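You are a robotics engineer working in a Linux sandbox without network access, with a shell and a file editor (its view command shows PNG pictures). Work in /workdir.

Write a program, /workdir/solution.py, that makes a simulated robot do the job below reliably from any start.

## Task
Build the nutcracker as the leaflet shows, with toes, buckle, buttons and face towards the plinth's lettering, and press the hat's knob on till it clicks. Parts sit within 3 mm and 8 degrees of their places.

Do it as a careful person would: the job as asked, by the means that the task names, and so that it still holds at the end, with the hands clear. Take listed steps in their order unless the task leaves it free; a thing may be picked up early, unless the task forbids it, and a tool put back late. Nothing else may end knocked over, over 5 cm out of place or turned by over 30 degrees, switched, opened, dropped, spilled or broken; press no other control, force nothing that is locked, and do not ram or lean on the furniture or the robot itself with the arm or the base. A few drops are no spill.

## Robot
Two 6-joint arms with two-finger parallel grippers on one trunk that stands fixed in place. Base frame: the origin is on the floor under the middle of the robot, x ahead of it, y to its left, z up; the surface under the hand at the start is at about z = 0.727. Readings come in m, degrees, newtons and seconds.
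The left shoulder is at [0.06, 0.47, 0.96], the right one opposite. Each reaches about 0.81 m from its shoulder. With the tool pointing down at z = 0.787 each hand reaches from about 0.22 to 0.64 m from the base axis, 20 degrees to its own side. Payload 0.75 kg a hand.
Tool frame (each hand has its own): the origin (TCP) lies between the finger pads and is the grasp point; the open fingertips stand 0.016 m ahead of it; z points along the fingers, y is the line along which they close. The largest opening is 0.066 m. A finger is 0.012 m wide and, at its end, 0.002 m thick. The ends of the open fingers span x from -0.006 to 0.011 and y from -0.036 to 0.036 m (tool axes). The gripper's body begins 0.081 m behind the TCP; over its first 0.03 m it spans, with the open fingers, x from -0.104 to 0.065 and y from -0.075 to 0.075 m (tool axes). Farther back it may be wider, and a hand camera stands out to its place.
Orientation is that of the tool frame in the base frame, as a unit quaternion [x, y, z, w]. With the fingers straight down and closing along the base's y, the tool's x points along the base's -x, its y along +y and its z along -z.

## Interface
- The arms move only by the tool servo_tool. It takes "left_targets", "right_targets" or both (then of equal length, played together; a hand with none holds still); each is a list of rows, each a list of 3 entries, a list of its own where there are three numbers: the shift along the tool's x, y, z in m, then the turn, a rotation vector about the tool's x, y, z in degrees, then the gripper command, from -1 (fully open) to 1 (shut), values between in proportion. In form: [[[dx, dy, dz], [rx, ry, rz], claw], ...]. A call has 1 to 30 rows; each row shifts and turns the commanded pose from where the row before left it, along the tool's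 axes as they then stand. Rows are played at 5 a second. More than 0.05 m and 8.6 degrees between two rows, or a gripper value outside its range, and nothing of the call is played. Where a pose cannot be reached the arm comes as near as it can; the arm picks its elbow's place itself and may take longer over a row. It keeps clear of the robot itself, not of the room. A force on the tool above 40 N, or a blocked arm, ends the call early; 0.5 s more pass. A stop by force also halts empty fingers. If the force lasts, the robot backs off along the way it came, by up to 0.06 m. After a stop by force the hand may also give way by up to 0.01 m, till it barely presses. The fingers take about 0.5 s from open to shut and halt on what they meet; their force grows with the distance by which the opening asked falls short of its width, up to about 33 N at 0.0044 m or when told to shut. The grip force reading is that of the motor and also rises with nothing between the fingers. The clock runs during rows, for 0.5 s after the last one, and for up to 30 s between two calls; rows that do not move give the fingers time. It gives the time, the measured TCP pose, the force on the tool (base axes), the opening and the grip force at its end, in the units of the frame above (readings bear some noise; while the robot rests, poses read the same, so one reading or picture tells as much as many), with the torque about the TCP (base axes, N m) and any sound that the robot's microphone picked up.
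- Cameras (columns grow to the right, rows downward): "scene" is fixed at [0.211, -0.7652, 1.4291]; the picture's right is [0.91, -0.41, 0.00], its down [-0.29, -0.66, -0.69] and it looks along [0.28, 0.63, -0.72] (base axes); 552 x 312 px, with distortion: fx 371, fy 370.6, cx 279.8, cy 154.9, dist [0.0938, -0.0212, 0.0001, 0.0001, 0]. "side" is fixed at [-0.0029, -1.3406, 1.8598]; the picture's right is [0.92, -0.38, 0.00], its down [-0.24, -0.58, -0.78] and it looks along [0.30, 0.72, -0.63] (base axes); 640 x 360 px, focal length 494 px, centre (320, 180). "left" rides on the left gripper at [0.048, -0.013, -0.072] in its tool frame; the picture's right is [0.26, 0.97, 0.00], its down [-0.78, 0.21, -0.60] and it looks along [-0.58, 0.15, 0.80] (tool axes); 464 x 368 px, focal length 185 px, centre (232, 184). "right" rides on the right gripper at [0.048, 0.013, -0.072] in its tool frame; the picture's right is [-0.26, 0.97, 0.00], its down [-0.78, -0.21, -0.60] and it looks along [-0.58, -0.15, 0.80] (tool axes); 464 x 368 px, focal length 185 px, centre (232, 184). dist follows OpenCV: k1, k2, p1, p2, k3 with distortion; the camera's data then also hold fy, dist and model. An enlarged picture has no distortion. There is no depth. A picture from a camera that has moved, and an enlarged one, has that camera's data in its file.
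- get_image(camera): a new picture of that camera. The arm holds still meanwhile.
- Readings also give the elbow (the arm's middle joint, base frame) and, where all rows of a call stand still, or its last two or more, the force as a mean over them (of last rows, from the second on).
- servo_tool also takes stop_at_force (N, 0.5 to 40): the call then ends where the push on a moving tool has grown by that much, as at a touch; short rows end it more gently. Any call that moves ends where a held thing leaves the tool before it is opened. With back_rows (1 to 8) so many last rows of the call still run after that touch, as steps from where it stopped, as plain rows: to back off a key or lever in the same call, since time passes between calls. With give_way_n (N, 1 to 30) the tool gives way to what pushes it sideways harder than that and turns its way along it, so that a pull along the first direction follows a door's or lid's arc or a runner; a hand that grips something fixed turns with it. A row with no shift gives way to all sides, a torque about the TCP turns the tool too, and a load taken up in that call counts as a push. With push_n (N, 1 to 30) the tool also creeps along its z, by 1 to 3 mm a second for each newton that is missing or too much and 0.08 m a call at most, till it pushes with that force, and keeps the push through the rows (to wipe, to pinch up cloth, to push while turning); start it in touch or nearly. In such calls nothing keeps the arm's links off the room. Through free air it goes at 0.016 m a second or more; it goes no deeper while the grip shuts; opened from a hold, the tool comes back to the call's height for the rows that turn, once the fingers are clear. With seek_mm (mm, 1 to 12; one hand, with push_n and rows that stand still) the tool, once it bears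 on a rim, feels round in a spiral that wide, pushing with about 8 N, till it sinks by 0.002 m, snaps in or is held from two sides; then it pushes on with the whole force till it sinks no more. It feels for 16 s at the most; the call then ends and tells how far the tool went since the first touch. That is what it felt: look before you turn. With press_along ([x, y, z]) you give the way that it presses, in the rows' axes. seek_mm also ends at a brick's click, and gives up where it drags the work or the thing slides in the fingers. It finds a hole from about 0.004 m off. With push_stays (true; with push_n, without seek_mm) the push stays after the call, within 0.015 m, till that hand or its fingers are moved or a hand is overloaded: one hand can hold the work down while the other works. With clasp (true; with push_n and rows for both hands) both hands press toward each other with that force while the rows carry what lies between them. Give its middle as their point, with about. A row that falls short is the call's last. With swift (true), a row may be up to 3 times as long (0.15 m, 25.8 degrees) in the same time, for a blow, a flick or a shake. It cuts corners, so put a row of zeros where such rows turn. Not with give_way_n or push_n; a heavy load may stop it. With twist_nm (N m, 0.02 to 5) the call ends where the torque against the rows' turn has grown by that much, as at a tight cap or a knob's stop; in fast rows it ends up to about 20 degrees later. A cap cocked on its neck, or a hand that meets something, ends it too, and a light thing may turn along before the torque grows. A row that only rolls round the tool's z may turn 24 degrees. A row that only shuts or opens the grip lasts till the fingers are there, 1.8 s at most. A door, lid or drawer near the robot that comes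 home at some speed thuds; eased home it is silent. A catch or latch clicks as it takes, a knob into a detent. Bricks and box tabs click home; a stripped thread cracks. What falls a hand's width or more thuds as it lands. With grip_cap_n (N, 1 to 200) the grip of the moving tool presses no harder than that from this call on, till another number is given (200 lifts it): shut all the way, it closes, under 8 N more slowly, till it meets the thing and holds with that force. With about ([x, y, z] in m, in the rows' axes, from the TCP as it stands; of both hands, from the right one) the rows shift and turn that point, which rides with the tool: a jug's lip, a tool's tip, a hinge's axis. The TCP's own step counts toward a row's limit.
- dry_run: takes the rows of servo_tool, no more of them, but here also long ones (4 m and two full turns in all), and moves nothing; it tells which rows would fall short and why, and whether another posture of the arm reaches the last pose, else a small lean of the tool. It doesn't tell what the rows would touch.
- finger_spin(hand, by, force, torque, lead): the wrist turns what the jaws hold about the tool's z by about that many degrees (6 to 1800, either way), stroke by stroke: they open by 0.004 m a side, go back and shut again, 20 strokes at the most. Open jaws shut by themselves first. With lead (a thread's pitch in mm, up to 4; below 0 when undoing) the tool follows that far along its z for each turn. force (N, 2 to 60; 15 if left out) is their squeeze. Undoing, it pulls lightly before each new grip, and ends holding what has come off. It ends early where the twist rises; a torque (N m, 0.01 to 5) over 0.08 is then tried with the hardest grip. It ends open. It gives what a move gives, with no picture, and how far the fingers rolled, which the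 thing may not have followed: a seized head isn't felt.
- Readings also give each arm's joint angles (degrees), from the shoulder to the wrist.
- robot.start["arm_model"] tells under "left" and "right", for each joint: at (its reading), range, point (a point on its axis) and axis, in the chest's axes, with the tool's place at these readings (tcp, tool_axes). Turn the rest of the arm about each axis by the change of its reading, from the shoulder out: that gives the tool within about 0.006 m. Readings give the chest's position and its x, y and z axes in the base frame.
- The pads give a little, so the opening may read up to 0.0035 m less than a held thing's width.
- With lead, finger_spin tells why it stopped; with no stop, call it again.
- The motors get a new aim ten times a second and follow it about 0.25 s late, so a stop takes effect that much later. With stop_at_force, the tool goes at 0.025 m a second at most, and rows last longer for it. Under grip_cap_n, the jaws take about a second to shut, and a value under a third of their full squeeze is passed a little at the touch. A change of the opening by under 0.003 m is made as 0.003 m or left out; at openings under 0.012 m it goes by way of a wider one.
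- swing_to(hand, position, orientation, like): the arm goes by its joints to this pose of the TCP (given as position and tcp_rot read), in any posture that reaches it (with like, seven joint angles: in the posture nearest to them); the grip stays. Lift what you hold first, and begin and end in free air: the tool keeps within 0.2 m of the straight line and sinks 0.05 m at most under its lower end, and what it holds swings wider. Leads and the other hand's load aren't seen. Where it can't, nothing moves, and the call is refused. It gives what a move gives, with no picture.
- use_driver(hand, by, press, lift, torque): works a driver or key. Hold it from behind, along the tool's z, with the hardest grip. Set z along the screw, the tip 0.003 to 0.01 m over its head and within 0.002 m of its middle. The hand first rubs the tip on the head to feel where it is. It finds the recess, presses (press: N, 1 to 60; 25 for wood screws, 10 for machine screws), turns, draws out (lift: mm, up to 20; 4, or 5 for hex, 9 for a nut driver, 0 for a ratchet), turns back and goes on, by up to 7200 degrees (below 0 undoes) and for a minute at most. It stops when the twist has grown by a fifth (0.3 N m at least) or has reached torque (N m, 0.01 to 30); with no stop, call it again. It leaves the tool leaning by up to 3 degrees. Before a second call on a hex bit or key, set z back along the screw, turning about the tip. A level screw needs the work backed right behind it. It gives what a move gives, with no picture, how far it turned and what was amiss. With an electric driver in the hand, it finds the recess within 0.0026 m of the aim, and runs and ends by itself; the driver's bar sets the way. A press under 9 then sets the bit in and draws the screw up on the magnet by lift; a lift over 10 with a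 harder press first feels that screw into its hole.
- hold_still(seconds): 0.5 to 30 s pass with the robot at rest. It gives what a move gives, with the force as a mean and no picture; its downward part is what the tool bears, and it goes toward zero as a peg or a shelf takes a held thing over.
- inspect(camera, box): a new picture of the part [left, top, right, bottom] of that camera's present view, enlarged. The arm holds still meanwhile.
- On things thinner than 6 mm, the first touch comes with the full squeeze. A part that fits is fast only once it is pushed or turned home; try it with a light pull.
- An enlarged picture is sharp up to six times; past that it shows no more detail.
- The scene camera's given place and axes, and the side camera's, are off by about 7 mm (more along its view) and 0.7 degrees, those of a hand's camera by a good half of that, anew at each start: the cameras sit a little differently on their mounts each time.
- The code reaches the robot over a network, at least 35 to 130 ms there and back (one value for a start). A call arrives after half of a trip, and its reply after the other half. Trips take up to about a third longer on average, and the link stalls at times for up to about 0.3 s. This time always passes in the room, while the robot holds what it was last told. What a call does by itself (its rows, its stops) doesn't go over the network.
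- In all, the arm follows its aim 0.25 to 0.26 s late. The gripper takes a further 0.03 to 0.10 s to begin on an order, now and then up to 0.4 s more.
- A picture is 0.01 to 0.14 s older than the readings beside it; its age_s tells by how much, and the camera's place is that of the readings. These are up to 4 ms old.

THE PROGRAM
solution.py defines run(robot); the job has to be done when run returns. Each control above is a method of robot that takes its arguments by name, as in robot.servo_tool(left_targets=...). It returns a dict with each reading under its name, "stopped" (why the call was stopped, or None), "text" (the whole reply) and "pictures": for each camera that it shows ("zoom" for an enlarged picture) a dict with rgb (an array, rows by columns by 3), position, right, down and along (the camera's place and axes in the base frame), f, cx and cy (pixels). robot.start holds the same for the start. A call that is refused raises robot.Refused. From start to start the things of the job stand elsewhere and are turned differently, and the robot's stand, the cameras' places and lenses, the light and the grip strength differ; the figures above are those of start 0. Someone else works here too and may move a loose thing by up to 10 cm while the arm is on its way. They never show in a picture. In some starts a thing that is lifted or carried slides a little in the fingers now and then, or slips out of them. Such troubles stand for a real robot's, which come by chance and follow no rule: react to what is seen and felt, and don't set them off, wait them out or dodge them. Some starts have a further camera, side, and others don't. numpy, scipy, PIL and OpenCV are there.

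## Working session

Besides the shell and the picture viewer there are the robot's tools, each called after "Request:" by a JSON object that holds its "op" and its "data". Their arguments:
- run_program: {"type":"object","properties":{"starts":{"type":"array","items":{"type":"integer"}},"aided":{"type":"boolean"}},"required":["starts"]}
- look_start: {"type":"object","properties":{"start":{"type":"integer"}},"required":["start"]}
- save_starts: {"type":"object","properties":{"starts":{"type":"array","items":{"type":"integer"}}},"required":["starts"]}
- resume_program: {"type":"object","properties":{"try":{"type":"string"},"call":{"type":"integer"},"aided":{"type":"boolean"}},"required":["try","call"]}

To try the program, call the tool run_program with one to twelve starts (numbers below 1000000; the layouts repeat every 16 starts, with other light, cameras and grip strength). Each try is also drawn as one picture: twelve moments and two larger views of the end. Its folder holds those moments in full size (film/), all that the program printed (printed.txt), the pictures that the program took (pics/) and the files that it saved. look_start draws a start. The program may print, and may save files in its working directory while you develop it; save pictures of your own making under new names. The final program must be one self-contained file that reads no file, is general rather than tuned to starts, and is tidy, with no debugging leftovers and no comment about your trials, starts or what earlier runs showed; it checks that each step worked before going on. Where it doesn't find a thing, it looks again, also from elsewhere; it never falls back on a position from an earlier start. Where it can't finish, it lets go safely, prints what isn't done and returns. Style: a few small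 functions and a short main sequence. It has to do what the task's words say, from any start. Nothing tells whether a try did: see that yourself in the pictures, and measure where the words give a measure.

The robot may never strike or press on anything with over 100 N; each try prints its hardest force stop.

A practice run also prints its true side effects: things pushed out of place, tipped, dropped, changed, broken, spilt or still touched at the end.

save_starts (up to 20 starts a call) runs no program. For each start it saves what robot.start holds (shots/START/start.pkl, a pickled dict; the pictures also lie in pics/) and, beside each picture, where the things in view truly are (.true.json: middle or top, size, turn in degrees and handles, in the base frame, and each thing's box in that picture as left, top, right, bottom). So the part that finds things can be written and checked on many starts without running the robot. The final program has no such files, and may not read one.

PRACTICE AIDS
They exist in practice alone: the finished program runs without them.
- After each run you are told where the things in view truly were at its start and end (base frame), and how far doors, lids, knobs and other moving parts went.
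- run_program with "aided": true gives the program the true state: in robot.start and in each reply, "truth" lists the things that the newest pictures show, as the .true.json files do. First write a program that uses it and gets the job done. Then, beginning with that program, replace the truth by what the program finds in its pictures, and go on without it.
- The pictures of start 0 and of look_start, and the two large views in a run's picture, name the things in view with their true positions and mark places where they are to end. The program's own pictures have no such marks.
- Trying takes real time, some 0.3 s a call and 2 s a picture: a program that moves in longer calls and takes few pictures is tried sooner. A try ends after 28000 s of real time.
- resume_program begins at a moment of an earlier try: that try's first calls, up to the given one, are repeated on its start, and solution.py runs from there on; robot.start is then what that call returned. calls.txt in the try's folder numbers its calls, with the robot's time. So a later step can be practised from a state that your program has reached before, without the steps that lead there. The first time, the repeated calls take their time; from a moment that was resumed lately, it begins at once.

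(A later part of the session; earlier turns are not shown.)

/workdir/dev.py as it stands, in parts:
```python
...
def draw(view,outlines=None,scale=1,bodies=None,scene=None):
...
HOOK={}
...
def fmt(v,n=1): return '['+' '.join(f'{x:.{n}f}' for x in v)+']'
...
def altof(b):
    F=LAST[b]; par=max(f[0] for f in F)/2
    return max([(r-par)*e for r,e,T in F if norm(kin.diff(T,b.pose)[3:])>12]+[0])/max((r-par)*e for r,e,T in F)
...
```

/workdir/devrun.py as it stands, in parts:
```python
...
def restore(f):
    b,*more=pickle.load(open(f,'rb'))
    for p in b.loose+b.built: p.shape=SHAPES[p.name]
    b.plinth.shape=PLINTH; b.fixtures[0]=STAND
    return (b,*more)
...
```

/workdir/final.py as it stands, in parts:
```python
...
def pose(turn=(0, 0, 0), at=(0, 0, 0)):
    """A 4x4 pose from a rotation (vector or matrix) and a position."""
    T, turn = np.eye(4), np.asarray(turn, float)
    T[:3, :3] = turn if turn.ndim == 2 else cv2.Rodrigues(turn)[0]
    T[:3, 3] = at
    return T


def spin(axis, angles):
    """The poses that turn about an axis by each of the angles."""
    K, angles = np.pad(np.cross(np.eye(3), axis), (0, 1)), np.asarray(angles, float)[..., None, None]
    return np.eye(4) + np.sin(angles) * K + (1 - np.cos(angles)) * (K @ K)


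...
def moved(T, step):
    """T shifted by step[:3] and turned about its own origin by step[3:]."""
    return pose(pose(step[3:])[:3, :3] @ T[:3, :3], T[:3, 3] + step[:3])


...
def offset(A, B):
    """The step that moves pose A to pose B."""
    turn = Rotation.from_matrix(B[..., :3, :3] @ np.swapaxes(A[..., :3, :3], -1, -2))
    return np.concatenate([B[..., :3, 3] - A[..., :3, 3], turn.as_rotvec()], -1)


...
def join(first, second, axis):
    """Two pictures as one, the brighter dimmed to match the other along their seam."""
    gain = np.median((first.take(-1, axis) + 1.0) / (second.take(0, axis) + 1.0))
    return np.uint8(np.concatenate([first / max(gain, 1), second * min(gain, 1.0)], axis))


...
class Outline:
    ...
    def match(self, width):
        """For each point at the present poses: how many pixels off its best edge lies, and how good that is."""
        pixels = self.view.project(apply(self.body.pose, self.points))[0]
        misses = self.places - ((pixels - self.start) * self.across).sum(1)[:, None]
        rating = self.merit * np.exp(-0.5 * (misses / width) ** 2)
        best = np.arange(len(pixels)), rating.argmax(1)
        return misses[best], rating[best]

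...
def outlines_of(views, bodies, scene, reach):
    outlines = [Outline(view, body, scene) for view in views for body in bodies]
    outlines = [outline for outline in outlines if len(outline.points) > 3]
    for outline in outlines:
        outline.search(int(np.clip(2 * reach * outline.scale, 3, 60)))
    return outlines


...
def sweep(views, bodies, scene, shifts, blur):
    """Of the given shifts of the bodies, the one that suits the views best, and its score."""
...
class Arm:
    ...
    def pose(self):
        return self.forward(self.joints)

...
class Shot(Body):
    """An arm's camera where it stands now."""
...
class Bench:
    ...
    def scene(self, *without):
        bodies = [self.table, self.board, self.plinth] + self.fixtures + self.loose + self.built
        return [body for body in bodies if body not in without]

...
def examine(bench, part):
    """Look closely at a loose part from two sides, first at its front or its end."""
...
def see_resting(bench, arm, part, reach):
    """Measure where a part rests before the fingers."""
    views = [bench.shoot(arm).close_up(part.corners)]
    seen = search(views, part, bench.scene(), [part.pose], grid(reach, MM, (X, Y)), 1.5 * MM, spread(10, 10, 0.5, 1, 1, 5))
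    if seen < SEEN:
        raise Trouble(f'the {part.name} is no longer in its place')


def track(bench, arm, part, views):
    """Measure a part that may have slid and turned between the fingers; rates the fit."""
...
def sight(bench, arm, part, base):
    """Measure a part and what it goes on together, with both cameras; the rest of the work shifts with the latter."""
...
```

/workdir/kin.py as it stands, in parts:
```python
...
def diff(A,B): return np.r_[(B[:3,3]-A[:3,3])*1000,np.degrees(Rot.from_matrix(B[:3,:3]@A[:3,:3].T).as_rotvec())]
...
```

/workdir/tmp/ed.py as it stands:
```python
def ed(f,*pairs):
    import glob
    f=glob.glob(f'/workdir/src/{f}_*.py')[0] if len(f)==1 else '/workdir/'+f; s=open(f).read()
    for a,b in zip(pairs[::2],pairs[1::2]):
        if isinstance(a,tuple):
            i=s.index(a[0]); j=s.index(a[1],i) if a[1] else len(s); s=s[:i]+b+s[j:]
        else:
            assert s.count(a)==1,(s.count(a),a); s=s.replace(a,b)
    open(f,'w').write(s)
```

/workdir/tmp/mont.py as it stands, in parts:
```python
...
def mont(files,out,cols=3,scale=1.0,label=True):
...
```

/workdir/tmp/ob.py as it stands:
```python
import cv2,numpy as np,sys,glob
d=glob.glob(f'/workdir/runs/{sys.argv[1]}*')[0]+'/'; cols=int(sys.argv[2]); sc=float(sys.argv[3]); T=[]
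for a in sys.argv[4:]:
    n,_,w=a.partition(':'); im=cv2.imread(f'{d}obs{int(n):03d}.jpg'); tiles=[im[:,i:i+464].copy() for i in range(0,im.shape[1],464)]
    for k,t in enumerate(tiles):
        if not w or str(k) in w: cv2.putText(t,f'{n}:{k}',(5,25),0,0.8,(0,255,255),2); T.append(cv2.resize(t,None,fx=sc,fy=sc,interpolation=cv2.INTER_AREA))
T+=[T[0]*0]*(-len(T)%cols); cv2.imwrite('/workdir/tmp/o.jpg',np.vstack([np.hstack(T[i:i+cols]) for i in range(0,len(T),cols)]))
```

Request:
{"op": "run_program", "data": {"starts": [56,37]}}

```text
start 56: the program ran to its end; ended at 1237 s after 725 calls; force stops 0; side effects: none; picture: runs/029_start56/film.png
truly, at the start (base frame, m): green plinth middle [0.336, 0.188, 0.797], turned 27.0 degrees; black boot middle [0.29, 0.383, 0.756], turned -115.0 degrees; white leg middle [0.32, 0.299, 0.755], turned -31.0 degrees; black boot middle [0.432, 0.355, 0.756], turned -142.0 degrees; white leg middle [0.178, 0.406, 0.754], turned 2.0 degrees; belted coat skirt middle [0.394, 0.419, 0.752], turned 21.0 degrees; red chest middle [0.533, 0.025, 0.768], turned 29.0 degrees; red arm middle [0.604, -0.128, 0.762], turned -21.0 degrees; red arm middle [0.524, -0.138, 0.762], turned -33.0 degrees; painted head middle [0.324, -0.036, 0.761], turned 139.0 degrees; tall black hat middle [0.518, 0.259, 0.759], turned -93.0 degrees; blue drum middle [0.325, 0.475, 0.753], turned 36.0 degrees; gold hat knob middle [0.548, 0.108, 0.743], turned 176.0 degrees; grey project board middle [0.38, 0.201, 0.729], turned -77.0 degrees
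truly, at the end (base frame, m): green plinth middle [0.374, 0.117, 0.797], turned 28.0 degrees; black boot middle [0.385, 0.125, 0.786], turned 27.0 degrees; white leg middle [0.357, 0.119, 0.827], turned -153.0 degrees; black boot middle [0.36, 0.113, 0.786], turned 26.0 degrees; belted coat skirt middle [0.401, 0.419, 0.752], turned 20.0 degrees; red chest middle [0.537, 0.024, 0.768], turned 28.0 degrees; red arm middle [0.604, -0.128, 0.762], turned -21.0 degrees; red arm middle [0.524, -0.138, 0.762], turned -33.0 degrees; painted head middle [0.327, -0.035, 0.761], turned 138.0 degrees; tall black hat middle [0.523, 0.258, 0.759], turned -94.0 degrees; blue drum middle [0.333, 0.476, 0.753], turned 36.0 degrees; gold hat knob middle [0.552, 0.107, 0.743], turned 175.0 degrees
[-0.1 0.1 51.3 0.1 -0.2 0.1] F [2 -2 2]
  down [-0.2 0.0 45.3 0.0 -0.1 0.1] F [2 -1 2]
  down [-0.0 0.1 40.2 0.1 -0.2 0.2] F [1 -1 2]
  down [-0.5 0.1 34.5 0.2 -0.0 0.2] F [1 -1 2]
  down [-0.3 0.2 28.4 0.1 -0.2 0.4] F [1 -1 2]
  down [-0.6 -0.2 21.5 -0.1 0.1 -0.1] F [-4 4 2]
  down [0.1 -0.6 15.9 -0.3 -0.1 -0.2] F [2 -1 2]
  down [-0.6 0.7 9.8 0.2 0.1 0.3] F [0 0 2]
  down [-0.8 0.4 3.0 0.1 -0.1 0.0] F [3 -1 1]
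  down [0.2 0.1 0.2 -0.0 -0.1 -0.2] F [-8 8 7]
obs12 sight boot:0.40 [-0.0 0.4 0.4 0.7 -0.1 1.1] plinth:0.61 [-0.1 0.1 0.3 -0.0 -0.1 0.2] 
SITS boot [0.2 -0.2 0.3 0.3 -0.1 0.6]
== 2 leg call 419 pics 141 t 748 cpu 52 wall 1911
obs13 examine leg:0.75 [-0.5 -0.1 0.1 -0.6 0.3 0.0] alt [0.00]
plan leg:L10f(0.5) home
obs14 resting leg:0.64 [0.1 -0.1 0.0 0.0 0.1 0.0] 
obs15 resting leg:0.48 [0.5 -0.5 0.6 -0.2 0.1 0.0] 
grip 0.023 0.0208 33.4
obs16 sight leg:0.56 [-0.1 -0.4 1.0 0.1 0.1 0.0] plinth:0.54 [0.7 0.5 -0.4 -0.0 -0.2 -0.1] 
obs17 sight leg:0.55 [-0.0 -0.0 -0.0 0.0 0.0 0.0] plinth:0.56 [-0.1 -0.4 -0.2 -0.1 0.0 -0.1] 
  near [-0.7 0.5 56.9 0.1 0.1 -0.1] F [1 -1 2]
  near [-0.4 -0.1 55.4 0.0 0.2 -0.1] F [0 -1 1]
  down [-0.5 -0.5 50.0 -0.0 0.0 -0.3] F [1 -0 2]
  down [0.4 -0.4 44.3 -0.1 -0.4 0.1] F [-0 -2 3]
  down [0.2 -0.2 37.4 -0.0 0.1 0.0] F [0 -1 1]
  down [0.4 -0.2 31.7 0.1 -0.0 0.1] F [1 -1 2]
  down [0.5 -0.1 26.6 0.1 -0.0 0.1] F [-0 -1 2]
  down [0.2 -0.4 21.0 -0.1 -0.1 -0.1] F [0 -1 2]
  down [0.7 -0.5 14.4 -0.1 -0.3 -0.2] F [0 -0 2]
  down [0.2 -0.3 9.2 -0.2 -0.0 0.1] F [1 -1 2]
  down [0.7 -0.1 3.0 -0.0 -0.1 -0.1] F [-0 -1 2]
  down [0.9 -0.5 0.3 -0.1 -0.3 -0.3] F [-0 -0 6]
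obs18 sight leg:0.65 [-0.4 0.0 0.2 0.2 0.5 0.0] plinth:0.54 [0.6 -0.2 0.2 0.1 -0.1 0.1] 
SITS leg [0.0 0.3 0.1 -0.0 -0.0 -0.0]
== 3 leg call 484 pics 157 t 835 cpu 56 wall 2010
obs19 examine leg:0.01 [-13.2 -16.6 -16.7 -0.4 -11.2 -3.0] alt [0.00]
Trouble: the leg is not where it was seen.
work 0.628 [-0.4 -0.2 -0.6]
survey skirt73 chest67 arm66 arm62 leg53(t89) head52 knob51(t20) drum45 hat44 cpu 83
== 3 leg call 562 pics 199 t 941 cpu 83 wall 2118
obs20 examine leg:0.26 [0.4 1.0 -2.4 -9.4 -2.7 3.3] alt [0.99]
Trouble: the leg is not where it was seen.
work 0.607 [-0.1 -0.4 0.0]
survey skirt77 chest67 arm65 arm64 hat57 leg56(t98) knob52(t20) head51 drum45 cpu 107
== 3 leg call 643 pics 241 t 1086 cpu 107 wall 2251
obs21 examine leg:0.40 [-11.1 38.6 -4.7 9.7 15.1 175.8] alt [0.99]
Trouble: no grasp takes the leg to its place.
== end call 725 pics 283 cpu 118 wall 2367

start 37: the program ran to its end; ended at 701 s after 418 calls; force stops 0; side effects: none; picture: runs/029_start37/film.png
truly, at the start (base frame, m): green plinth middle [0.471, -0.029, 0.802], turned -122.0 degrees; black boot middle [0.589, 0.09, 0.76], turned -115.0 degrees; white leg middle [0.513, 0.114, 0.76], turned -36.0 degrees; black boot middle [0.408, 0.124, 0.76], turned -178.0 degrees; white leg middle [0.481, 0.321, 0.738], turned -126.0 degrees; belted coat skirt middle [0.692, 0.092, 0.757], turned 11.0 degrees; red chest middle [0.437, -0.191, 0.773], turned -122.0 degrees; red arm middle [0.26, -0.345, 0.766], turned -152.0 degrees; red arm middle [0.391, -0.39, 0.766], turned 71.0 degrees; painted head middle [0.573, -0.252, 0.746], turned 62.0 degrees; tall black hat middle [0.284, -0.103, 0.764], turned -167.0 degrees; blue drum middle [0.662, 0.28, 0.744], turned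 -36.0 degrees; gold hat knob middle [0.361, -0.025, 0.747], turned 43.0 degrees; grey project board middle [0.471, -0.029, 0.733], turned -122.0 degrees; nutcracker leaflet middle [0.733, -0.276, 0.86], turned -109.0 degrees
truly, at the end (base frame, m): green plinth middle [0.472, -0.029, 0.802], turned -123.0 degrees; black boot middle [0.589, 0.09, 0.76], turned -115.0 degrees; white leg middle [0.513, 0.114, 0.76], turned -36.0 degrees; black boot middle [0.481, -0.02, 0.79], turned -119.0 degrees; white leg middle [0.481, 0.321, 0.738], turned -126.0 degrees; belted coat skirt middle [0.692, 0.092, 0.757], turned 11.0 degrees; red chest middle [0.437, -0.191, 0.773], turned -122.0 degrees; red arm middle [0.26, -0.345, 0.766], turned -152.0 degrees; red arm middle [0.391, -0.39, 0.766], turned 71.0 degrees; painted head middle [0.573, -0.252, 0.746], turned 62.0 degrees; tall black hat middle [0.284, -0.103, 0.764], turned -167.0 degrees; blue drum middle [0.662, 0.28, 0.744], turned -36.0 degrees; gold hat knob middle [0.362, -0.024, 0.747], turned 41.0 degrees; grey project board middle [0.471, -0.029, 0.733], turned -122.0 degrees; nutcracker leaflet middle [0.733, -0.276, 0.86], turned -109.0 degrees
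ot:0.61 [-0.1 -1.6 0.1 -1.6 -0.0 2.6] alt [0.91]
plan boot:L30f(1.0) home
obs2 resting boot:0.56 [0.1 0.7 0.9 0.4 -0.1 -0.4] 
obs3 resting boot:0.62 [-1.0 -0.9 -0.1 -1.2 1.7 -0.3] 
  settle [-0.1 0.7 -0.4]
grip 0.024 0.0229 32.6
obs4 sight boot:0.47 [-0.5 2.0 -0.1 2.2 -0.1 -0.0] plinth:0.54 [0.0 -0.1 0.4 -0.1 -0.2 0.2] 
obs5 sight boot:0.48 [-0.0 0.1 -0.0 0.1 -0.0 0.1] plinth:0.55 [0.0 0.6 -0.2 0.1 0.1 0.0] 
  near [-0.5 -0.4 99.7 0.0 0.1 -0.0] F [-0 1 1]
  near [-0.6 -0.5 95.7 0.1 0.3 -0.1] F [-1 1 1]
  down [0.7 -1.2 93.6 -0.4 0.2 0.2] F [1 -1 6]
  down [0.3 -1.0 88.7 -0.1 -0.4 -0.4] F [-1 1 2]
  down [-0.2 -0.4 80.5 -0.1 -0.0 0.1] F [3 -2 1]
  down [-0.0 -0.4 76.2 -0.2 0.1 0.1] F [-0 1 2]
  down [0.4 -0.8 73.2 -0.3 -0.1 0.1] F [-3 4 4]
  down [0.7 -0.8 72.1 -0.4 -0.3 -0.1] F [-1 2 5]
  stir [-0.5 1.1 68.1 0.1 0.1 -0.0] F [-5 3 0]
  down [-0.1 0.1 65.7 0.0 0.1 0.1] F [-1 2 2]
  down [0.4 -0.2 63.9 -0.1 0.1 -0.0] F [-0 0 3]
  stir [-2.1 1.7 58.4 0.4 0.4 -0.3] F [-4 5 0]
  down [-0.0 0.1 52.9 -0.2 0.0 0.2] F [1 1 2]
  down [0.4 -0.2 48.6 -0.2 -0.1 0.2] F [-5 4 1]
  down [0.5 -0.7 44.6 -0.3 -0.2 -0.2] F [-1 1 2]
  down [0.5 -0.1 40.4 -0.3 -0.3 0.2] F [1 -1 2]
  down [0.2 0.2 35.4 -0.1 -0.1 0.0] F [-5 5 0]
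  down [0.1 -0.2 30.4 -0.1 -0.3 -0.1] F [1 -1 2]
  down [0.3 -0.3 25.8 -0.2 -0.2 -0.0] F [-0 0 2]
  down [0.5 -0.6 22.5 -0.2 -0.2 0.2] F [0 -1 2]
  down [1.0 -0.6 20.4 -0.2 -0.4 -0.1] F [-3 2 2]
  down [1.2 -0.7 17.7 -0.2 -0.4 -0.1] F [-2 1 2]
  down [1.0 -0.6 14.9 -0.3 -0.3 0.0] F [-3 3 1]
  down [1.1 -0.6 12.2 -0.3 -0.4 -0.1] F [-2 3 2]
  down [1.6 -1.2 10.5 -0.3 -0.5 0.0] F [-2 3 2]
  stir [-1.1 1.8 5.3 0.3 0.2 -0.1] F [-0 1 1]
  down [-0.2 0.0 1.5 -0.0 0.1 -0.2] F [-7 7 2]
obs6 sight boot:0.20 [-0.4 0.6 -0.7 0.4 0.1 3.8] plinth:0.45 [-0.1 0.1 0.1 0.0 0.1 -0.8] 
Trouble: the boot or the plinth is not where it should be.
work 0.554 [-0.3 -0.4 0.5]
survey leg69(t88) boot65 arm65 head61(t88) chest61 knob56(t90) arm56 drum56(t91) hat54 skirt53 leg48 boot46 cpu 85
== 0 boot call 265 pics 106 t 434 cpu 85 wall 479
obs7 examine boot:0.22 [1.5 -0.5 -1.0 -0.8 0.4 179.7] alt [0.99]
Trouble: the boot is not where it was seen.
work 0.556 [0.3 0.1 -0.7]
survey boot78 leg66(t89) arm63 chest61 head60(t88) knob58(t89) arm57 drum54(t90) leg53 boot53 hat52 skirt49 cpu 131
== 0 boot call 341 pics 148 t 568 cpu 131 wall 624
obs8 examine boot:0.34 [0.8 0.7 -0.2 1.1 -1.5 -160.1] alt [0.99]
Trouble: the boot is not where it was seen.
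== end call 418 pics 190 cpu 132 wall 716
```

```bash
cd /workdir && ./py tmp/short.py 028
```

```text
(no output)
```

```bash
cd /workdir && ./py tmp/short.py 029; ./py tmp/ob.py 029_start37 4 0.75 6:01 7 ; cp tmp/o.jpg tmp/o1.jpg; ./py tmp/ob.py 029_start56 4 0.75 19 21;  ./py -c "
import cv2,numpy as np; cv2.imwrite('tmp/o.jpg',np.vstack([cv2.imread('tmp/o1.jpg'),cv2.imread('tmp/o.jpg')]))"
```

```text
##### 029_start37
calibrated 0.0 18 of 18 work0.641 survey boot68 boot68 chest66 arm66 arm61 leg61(t87) knob56(t88) drum56(t90) head53 hat53 leg51 skirt50 cpu 34
0 boot w170: E1=61/91 L30f(1.0) r56 r62. S4=47,54 S5=48,55 n0.6 n0.8vvvvvv~68vv~58vvvvvvvvvvvvv~5v S6=20(r4),45 Trouble: the boot or the plinth is not where it should be. work0.554 survey leg69(t88) boot65 arm65 head61(t88) chest61 knob56(t90) arm56 drum56(t91) hat54 skirt53 leg48 boot46 cpu 85
0 boot w479: E7=22/99(r180) Trouble: the boot is not where it was seen. work0.556 survey boot78 leg66(t89) arm63 chest61 head60(t88) knob58(t89) arm57 drum54(t90) leg53 boot53 hat52 skirt49 cpu 131
0 boot w624: E8=34/99(r160) Trouble: the boot is not where it was seen.
== end call 418 pics 190 cpu 132 wall 716
##### 029_start56
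calibrated 0.0 10 of 16calibrated 0.0 18 of 35 work0.591 survey skirt69 chest67 arm65 boot65 arm63 boot56 leg54 head50 hat50 knob47(t87) leg47(t169) drum43 cpu 44
0 boot w1570: E1=75/91 L10f(0.5) r50(d3) r47. S4=53,57 S5=54,57 n0.4 n0.7vvvvvvvvvvvvvvvvv S6=37,53 SITS0.5/0.8
1 boot w1794: E7=72/91 L20f(0.6) r32(r3) r41 S10=50(r4),57 S11=51,56 n0.8 n0.9vvvvvvvvvvvvvvvvv S12=40,61 SITS0.4/0.7
2 leg w1911: E13=75 L10f(0.5) r64 r48 S16=56,54 S17=55,56 n0.9 n0.4vvvvvvvvvv S18=65,54 SITS0.3/0.0
3 leg w2010: E19=01(d27)(r12) Trouble: the leg is not where it was seen. work0.628 survey skirt73 chest67 arm66 arm62 leg53(t89) head52 knob51(t20) drum45 hat44 cpu 83
3 leg w2118: E20=26/99(r10) Trouble: the leg is not where it was seen. work0.607 survey skirt77 chest67 arm65 arm64 hat57 leg56(t98) knob52(t20) head51 drum45 cpu 107
3 leg w2251: E21=40/99(d40)(r177) Trouble: no grasp takes the leg to its place.
== end call 725 pics 283 cpu 118 wall 2367
```

View /workdir/tmp/o.jpg

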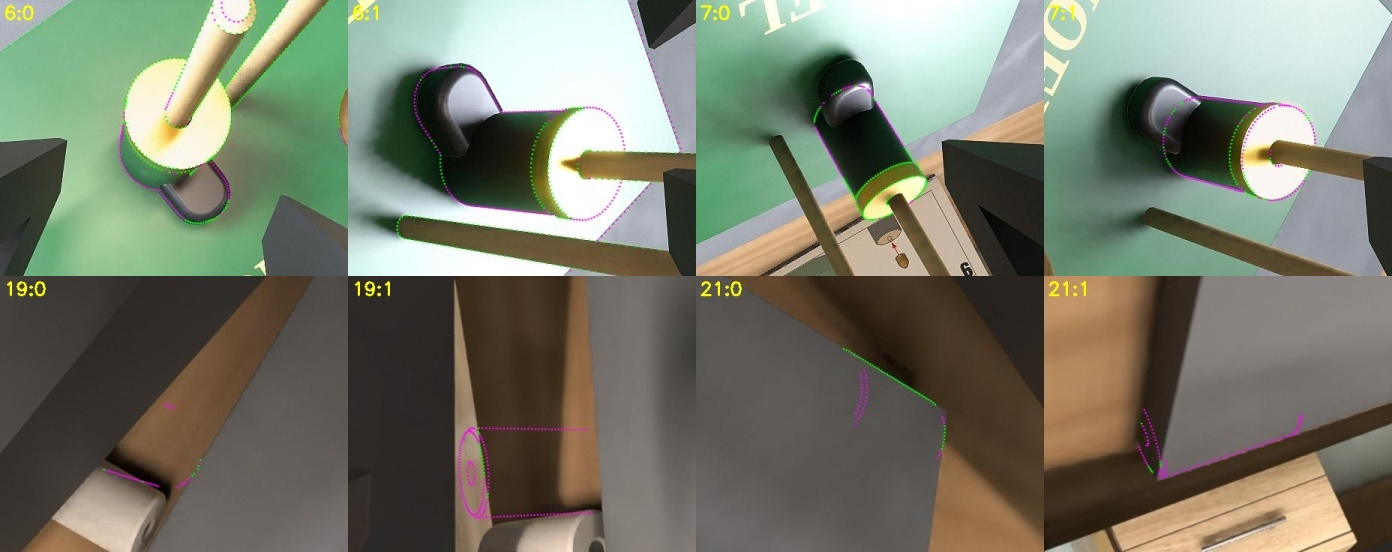

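View /workdir/runs/029_start56/film.png

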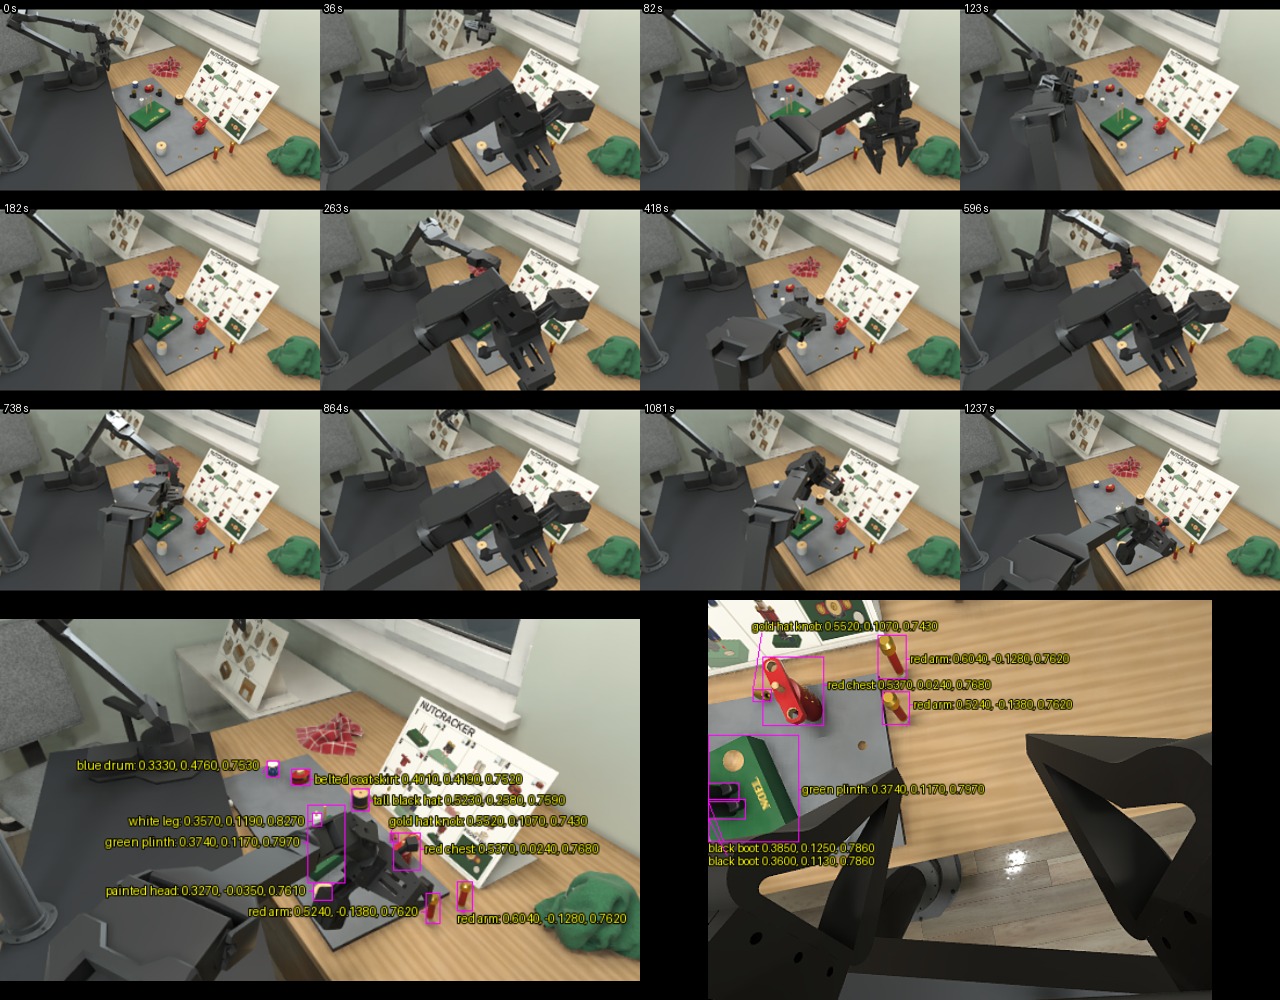

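```bash
cd /workdir && cat > tmp/re.py <<'EOF'
EOF
rm tmp/re.py; cat > redo.py <<'EOF'
"""redo(f): replay a saved observation with the present code"""
from devrun import *
def redo(f,shift=None,pic=None):
    b,what,views,bodies,before=restore(f); out=[]
    for p,T in zip(bodies,before): p.pose=T
    for v in views: v.eye.pose=v.eye.expected
    if shift is not None: bodies[0].pose=moved(bodies[0].pose,shift)
    V=iter(views); E=iter(views); Shot.close_up=lambda *a:next(V); b.shoot=b.face=lambda *a,**k:next(E).eye; b.travel=lambda *a:0; arm=views[0].eye.arm
    HOOK['observe']=lambda w,vs,sc,bs,bf,seen:out.extend([seen,[kin.diff(T,p.pose) for T,p in zip(before,bs)],[p.pose for p in bs],altof(bs[0]) if w=='examine' else 0,pic is not None and pic.extend(draw(v,bodies=bs,scene=sc) for v in vs)])
    try:
        if what=='examine': examine(b,bodies[0])
        elif what=='resting': see_resting(b,arm,bodies[0],.012)
        elif what=='sight': sight(b,arm,*bodies)
        else: HOOK['observe'](what,views,b.scene(),bodies,before,[track(b,arm,bodies[0],views)])
    except Trouble: pass
    return (what,[p.name for p in bodies],*out[:4],b)
def files(*specs):
    for s in specs:
        r,_,n=s.partition(':')
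        for d in sorted(glob.glob(f'/workdir/runs/{r}*')): yield from ([f'{d}/obs{int(k):03d}.pkl' for k in n.split(',')] if n else sorted(glob.glob(d+'/obs*.pkl')))
if __name__=='__main__':
    pic=[]
    for f in files(*sys.argv[1:]):
        w,names,seen,d,T,alt,b=redo(f,pic=pic); print(f[14:-4],w,*[f'{n}:{s:.2f}{fmt(x)}' for n,s,x in zip(names,seen,d)],f'alt{alt:.2f}'*bool(alt),'rel'+fmt(kin.diff(np.eye(4),inv(T[1])@T[0])) if w=='sight' else '')
    mont(pic[:16],'/workdir/tmp/o.jpg',4,.75)
EOF
./py redo.py 029_start37:4,5,6,7,8 026:5,6,11,12 029_start56:5,6,11,12 | sed 's/plinth:\(....\)\[[^]]*\]/pl\1/'
./py - <<'EOF'
import sys; sys.path.insert(0,'tmp')
from ed import ed
ed('c',"np.where(np.abs(wanted[:, 0]) > 0.6, 0.6, 0.1)","np.where((np.abs(wanted[:, 0]) > 0.6) | (self.paint == PAINT['black']).any(0), 0.6, 0.1)","wood=0.6, gold=0.6)","wood=0.6, gold=0.6, green=0.6)")
EOF
./py redo.py 029_start37:4,5,6,7,8 026:5,6,11,12 029_start56:5,6,11,12 | sed 's/plinth:\(....\)\[[^]]*\]/pl\1/'
```

```text
029_start37/obs004 sight boot:0.47[-0.5 2.0 -0.1 2.2 -0.1 -0.0] pl0.54  rel[-15.7 7.0 141.7 -1.4 1.9 0.1]
029_start37/obs005 sight boot:0.48[-0.0 0.1 -0.0 0.1 -0.0 0.1] pl0.55  rel[-14.0 10.8 136.1 0.5 -0.0 0.1]
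029_start37/obs006 sight boot:0.20[-0.4 0.6 -0.7 0.4 0.1 3.8] pl0.45  rel[-13.9 9.9 30.4 0.0 0.2 4.4]
029_start37/obs007 examine boot:0.22[1.5 -0.5 -1.0 -0.8 0.4 179.7] alt0.99 
029_start37/obs008 examine boot:0.34[0.8 0.7 -0.2 1.1 -1.5 -160.1] alt0.99 
026_start4/obs005 sight boot:0.49[-0.2 0.3 0.1 0.3 0.3 4.1] pl0.56  rel[-14.6 10.9 133.8 0.3 0.2 4.0]
026_start4/obs006 sight boot:0.34[-0.2 0.3 -0.3 0.1 0.5 -1.6] pl0.56  rel[-14.4 10.3 30.2 0.0 0.3 -1.4]
026_start4/obs011 sight boot:0.48[0.3 0.1 -0.0 0.2 -0.3 -0.5] pl0.62  rel[12.4 10.2 130.1 0.4 -0.1 -0.2]
026_start4/obs012 sight boot:0.54[-0.2 0.5 -0.0 0.0 -0.0 1.5] pl0.64  rel[14.1 10.1 30.3 0.3 -0.1 1.3]
029_start56/obs005 sight boot:0.54[0.1 0.0 0.0 0.0 -0.1 0.0] pl0.57  rel[-14.7 9.9 134.8 -0.1 0.1 0.1]
029_start56/obs006 sight boot:0.37[0.1 0.3 0.1 -0.2 0.2 0.9] pl0.53  rel[-14.1 10.4 30.3 0.1 0.2 0.8]
029_start56/obs011 sight boot:0.51[0.0 0.1 -0.1 0.1 -0.0 0.2] pl0.56  rel[14.7 11.0 133.9 0.2 -0.1 0.2]
029_start56/obs012 sight boot:0.40[-0.0 0.4 0.4 0.7 -0.1 1.1] pl0.61  rel[14.2 9.8 30.3 0.3 -0.1 0.6]
029_start37/obs004 sight boot:0.49[-0.5 2.0 -0.1 2.2 -0.1 0.0] pl0.56  rel[-15.7 6.9 141.7 -1.4 2.0 0.2]
029_start37/obs005 sight boot:0.50[0.0 0.1 -0.0 0.1 -0.0 0.2] pl0.56  rel[-14.1 10.8 136.1 0.5 0.0 0.2]
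029_start37/obs006 sight boot:0.29[-0.3 0.5 -0.8 0.3 0.0 0.9] pl0.47  rel[-13.9 10.0 30.4 0.2 0.2 1.5]
029_start37/obs007 examine boot:0.34[1.0 -0.3 -0.9 0.1 -0.8 -2.9] alt0.83 
029_start37/obs008 examine boot:0.41[0.8 0.7 -0.1 1.2 -0.7 -3.9] alt1.00 
026_start4/obs005 sight boot:0.53[-0.2 0.2 0.1 0.3 0.3 4.1] pl0.57  rel[-14.6 10.9 133.8 0.2 0.2 4.0]
026_start4/obs006 sight boot:0.40[-0.1 0.3 -0.3 0.1 0.3 -1.9] pl0.56  rel[-14.3 10.4 30.2 0.1 0.1 -1.7]
026_start4/obs011 sight boot:0.48[0.3 0.1 -0.1 0.2 -0.3 -0.5] pl0.62  rel[12.4 10.2 130.1 0.4 -0.0 -0.1]
026_start4/obs012 sight boot:0.56[-0.4 0.4 0.0 -0.1 0.1 1.0] pl0.64  rel[14.1 10.0 30.3 0.1 0.0 0.8]
029_start56/obs005 sight boot:0.55[0.1 -0.0 0.0 -0.0 -0.1 0.0] pl0.58  rel[-14.7 9.9 134.9 -0.1 0.1 0.1]
029_start56/obs006 sight boot:0.45[0.1 0.3 0.0 -0.2 0.1 0.9] pl0.54  rel[-14.0 10.5 30.3 0.1 0.1 0.9]
029_start56/obs011 sight boot:0.51[0.0 -0.2 -0.0 -0.3 -0.1 -1.7] pl0.58  rel[14.6 10.8 134.0 -0.1 0.0 -1.6]
029_start56/obs012 sight boot:0.48[0.0 0.5 0.4 0.8 -0.1 1.1] pl0.62  rel[14.3 9.9 30.3 0.3 -0.2 0.6]
```

```bash
cd /workdir && ./py - <<'EOF'
from redo import *
pic=[]
for f in files('029_start37:5,6,8','026:5'):
    p=[]; redo(f,pic=p); pic+=p[:2]
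mont(pic,'tmp/o.jpg',4,1)
EOF
```

```text
(no output)
```

View /workdir/tmp/o.jpg

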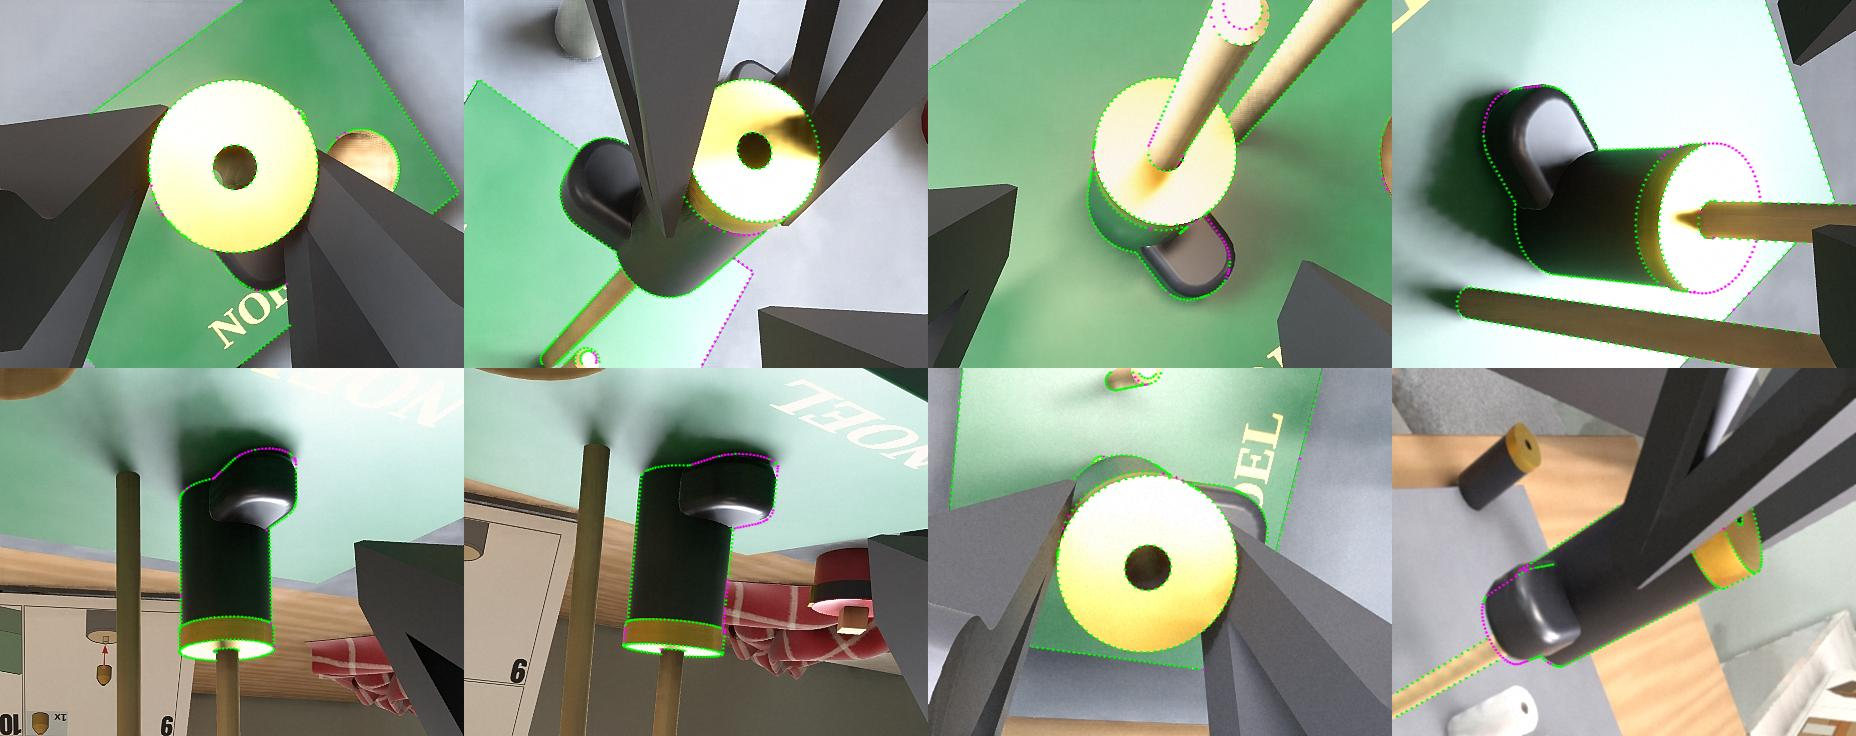

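```bash
cd /workdir && ./py - <<'EOF'
from redo import *
A=np.arange(-8,8.1,1)
for f in files('029_start37:5,6','026:5,6,11,12,53,54','029_start56:5,6,11,12'):
    w,names,seen,d,T,alt,b=redo(f); b,what,views,bodies,before=restore(f); p=bodies[0]; T0=p.pose@spin(Z,-offset(pose(),inv(b.plinth.pose)@p.pose)[5]); S=[]
    for a in A:
        p.pose=T0@spin(Z,a*DEG); O=outlines_of(views[:2],[p],b.scene(),.001)
        S.append([sum(o.match(.00025*o.scale)[1].sum() for o in O)/sum(len(o.points) for o in O),sweep(views[:2],[p],b.scene(),np.zeros((1,3)),.0003)[1]])
    S=np.array(S); print(f[14:-4],*[f'{A[s.argmax()]:+.0f} '+''.join(str(int(x)) for x in np.clip(9.9-(s.max()-s)*100,0,9)) for s in S.T])
EOF
```

```text
029_start37/obs005 +0 00000005970000000 +0 00000048994000000
029_start37/obs006 +2 00000000369645763 +2 01111223689856764
026_start4/obs005 +3 32233347777994202 +2 66656779899987656
026_start4/obs006 -2 56756898543211110 -2 77877898776655554
026_start4/obs011 +0 00123679985211210 +0 01123569987421111
026_start4/obs012 +1 00134446997544200 +1 55677678998877766
026_start4/obs053 +3 34546555557965654 +6 66888888888998988
026_start4/obs054 +3 55566766778996755 -3 99999999999999998
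029_start56/obs005 +0 00000015982000000 +0 00000136973000000
029_start56/obs006 +1 01113333697200000 +1 44556778998633221
029_start56/obs011 +0 01256447986411010 +0 12356657986543221
029_start56/obs012 +1 01343114896200000 +0 45787667998654323
```

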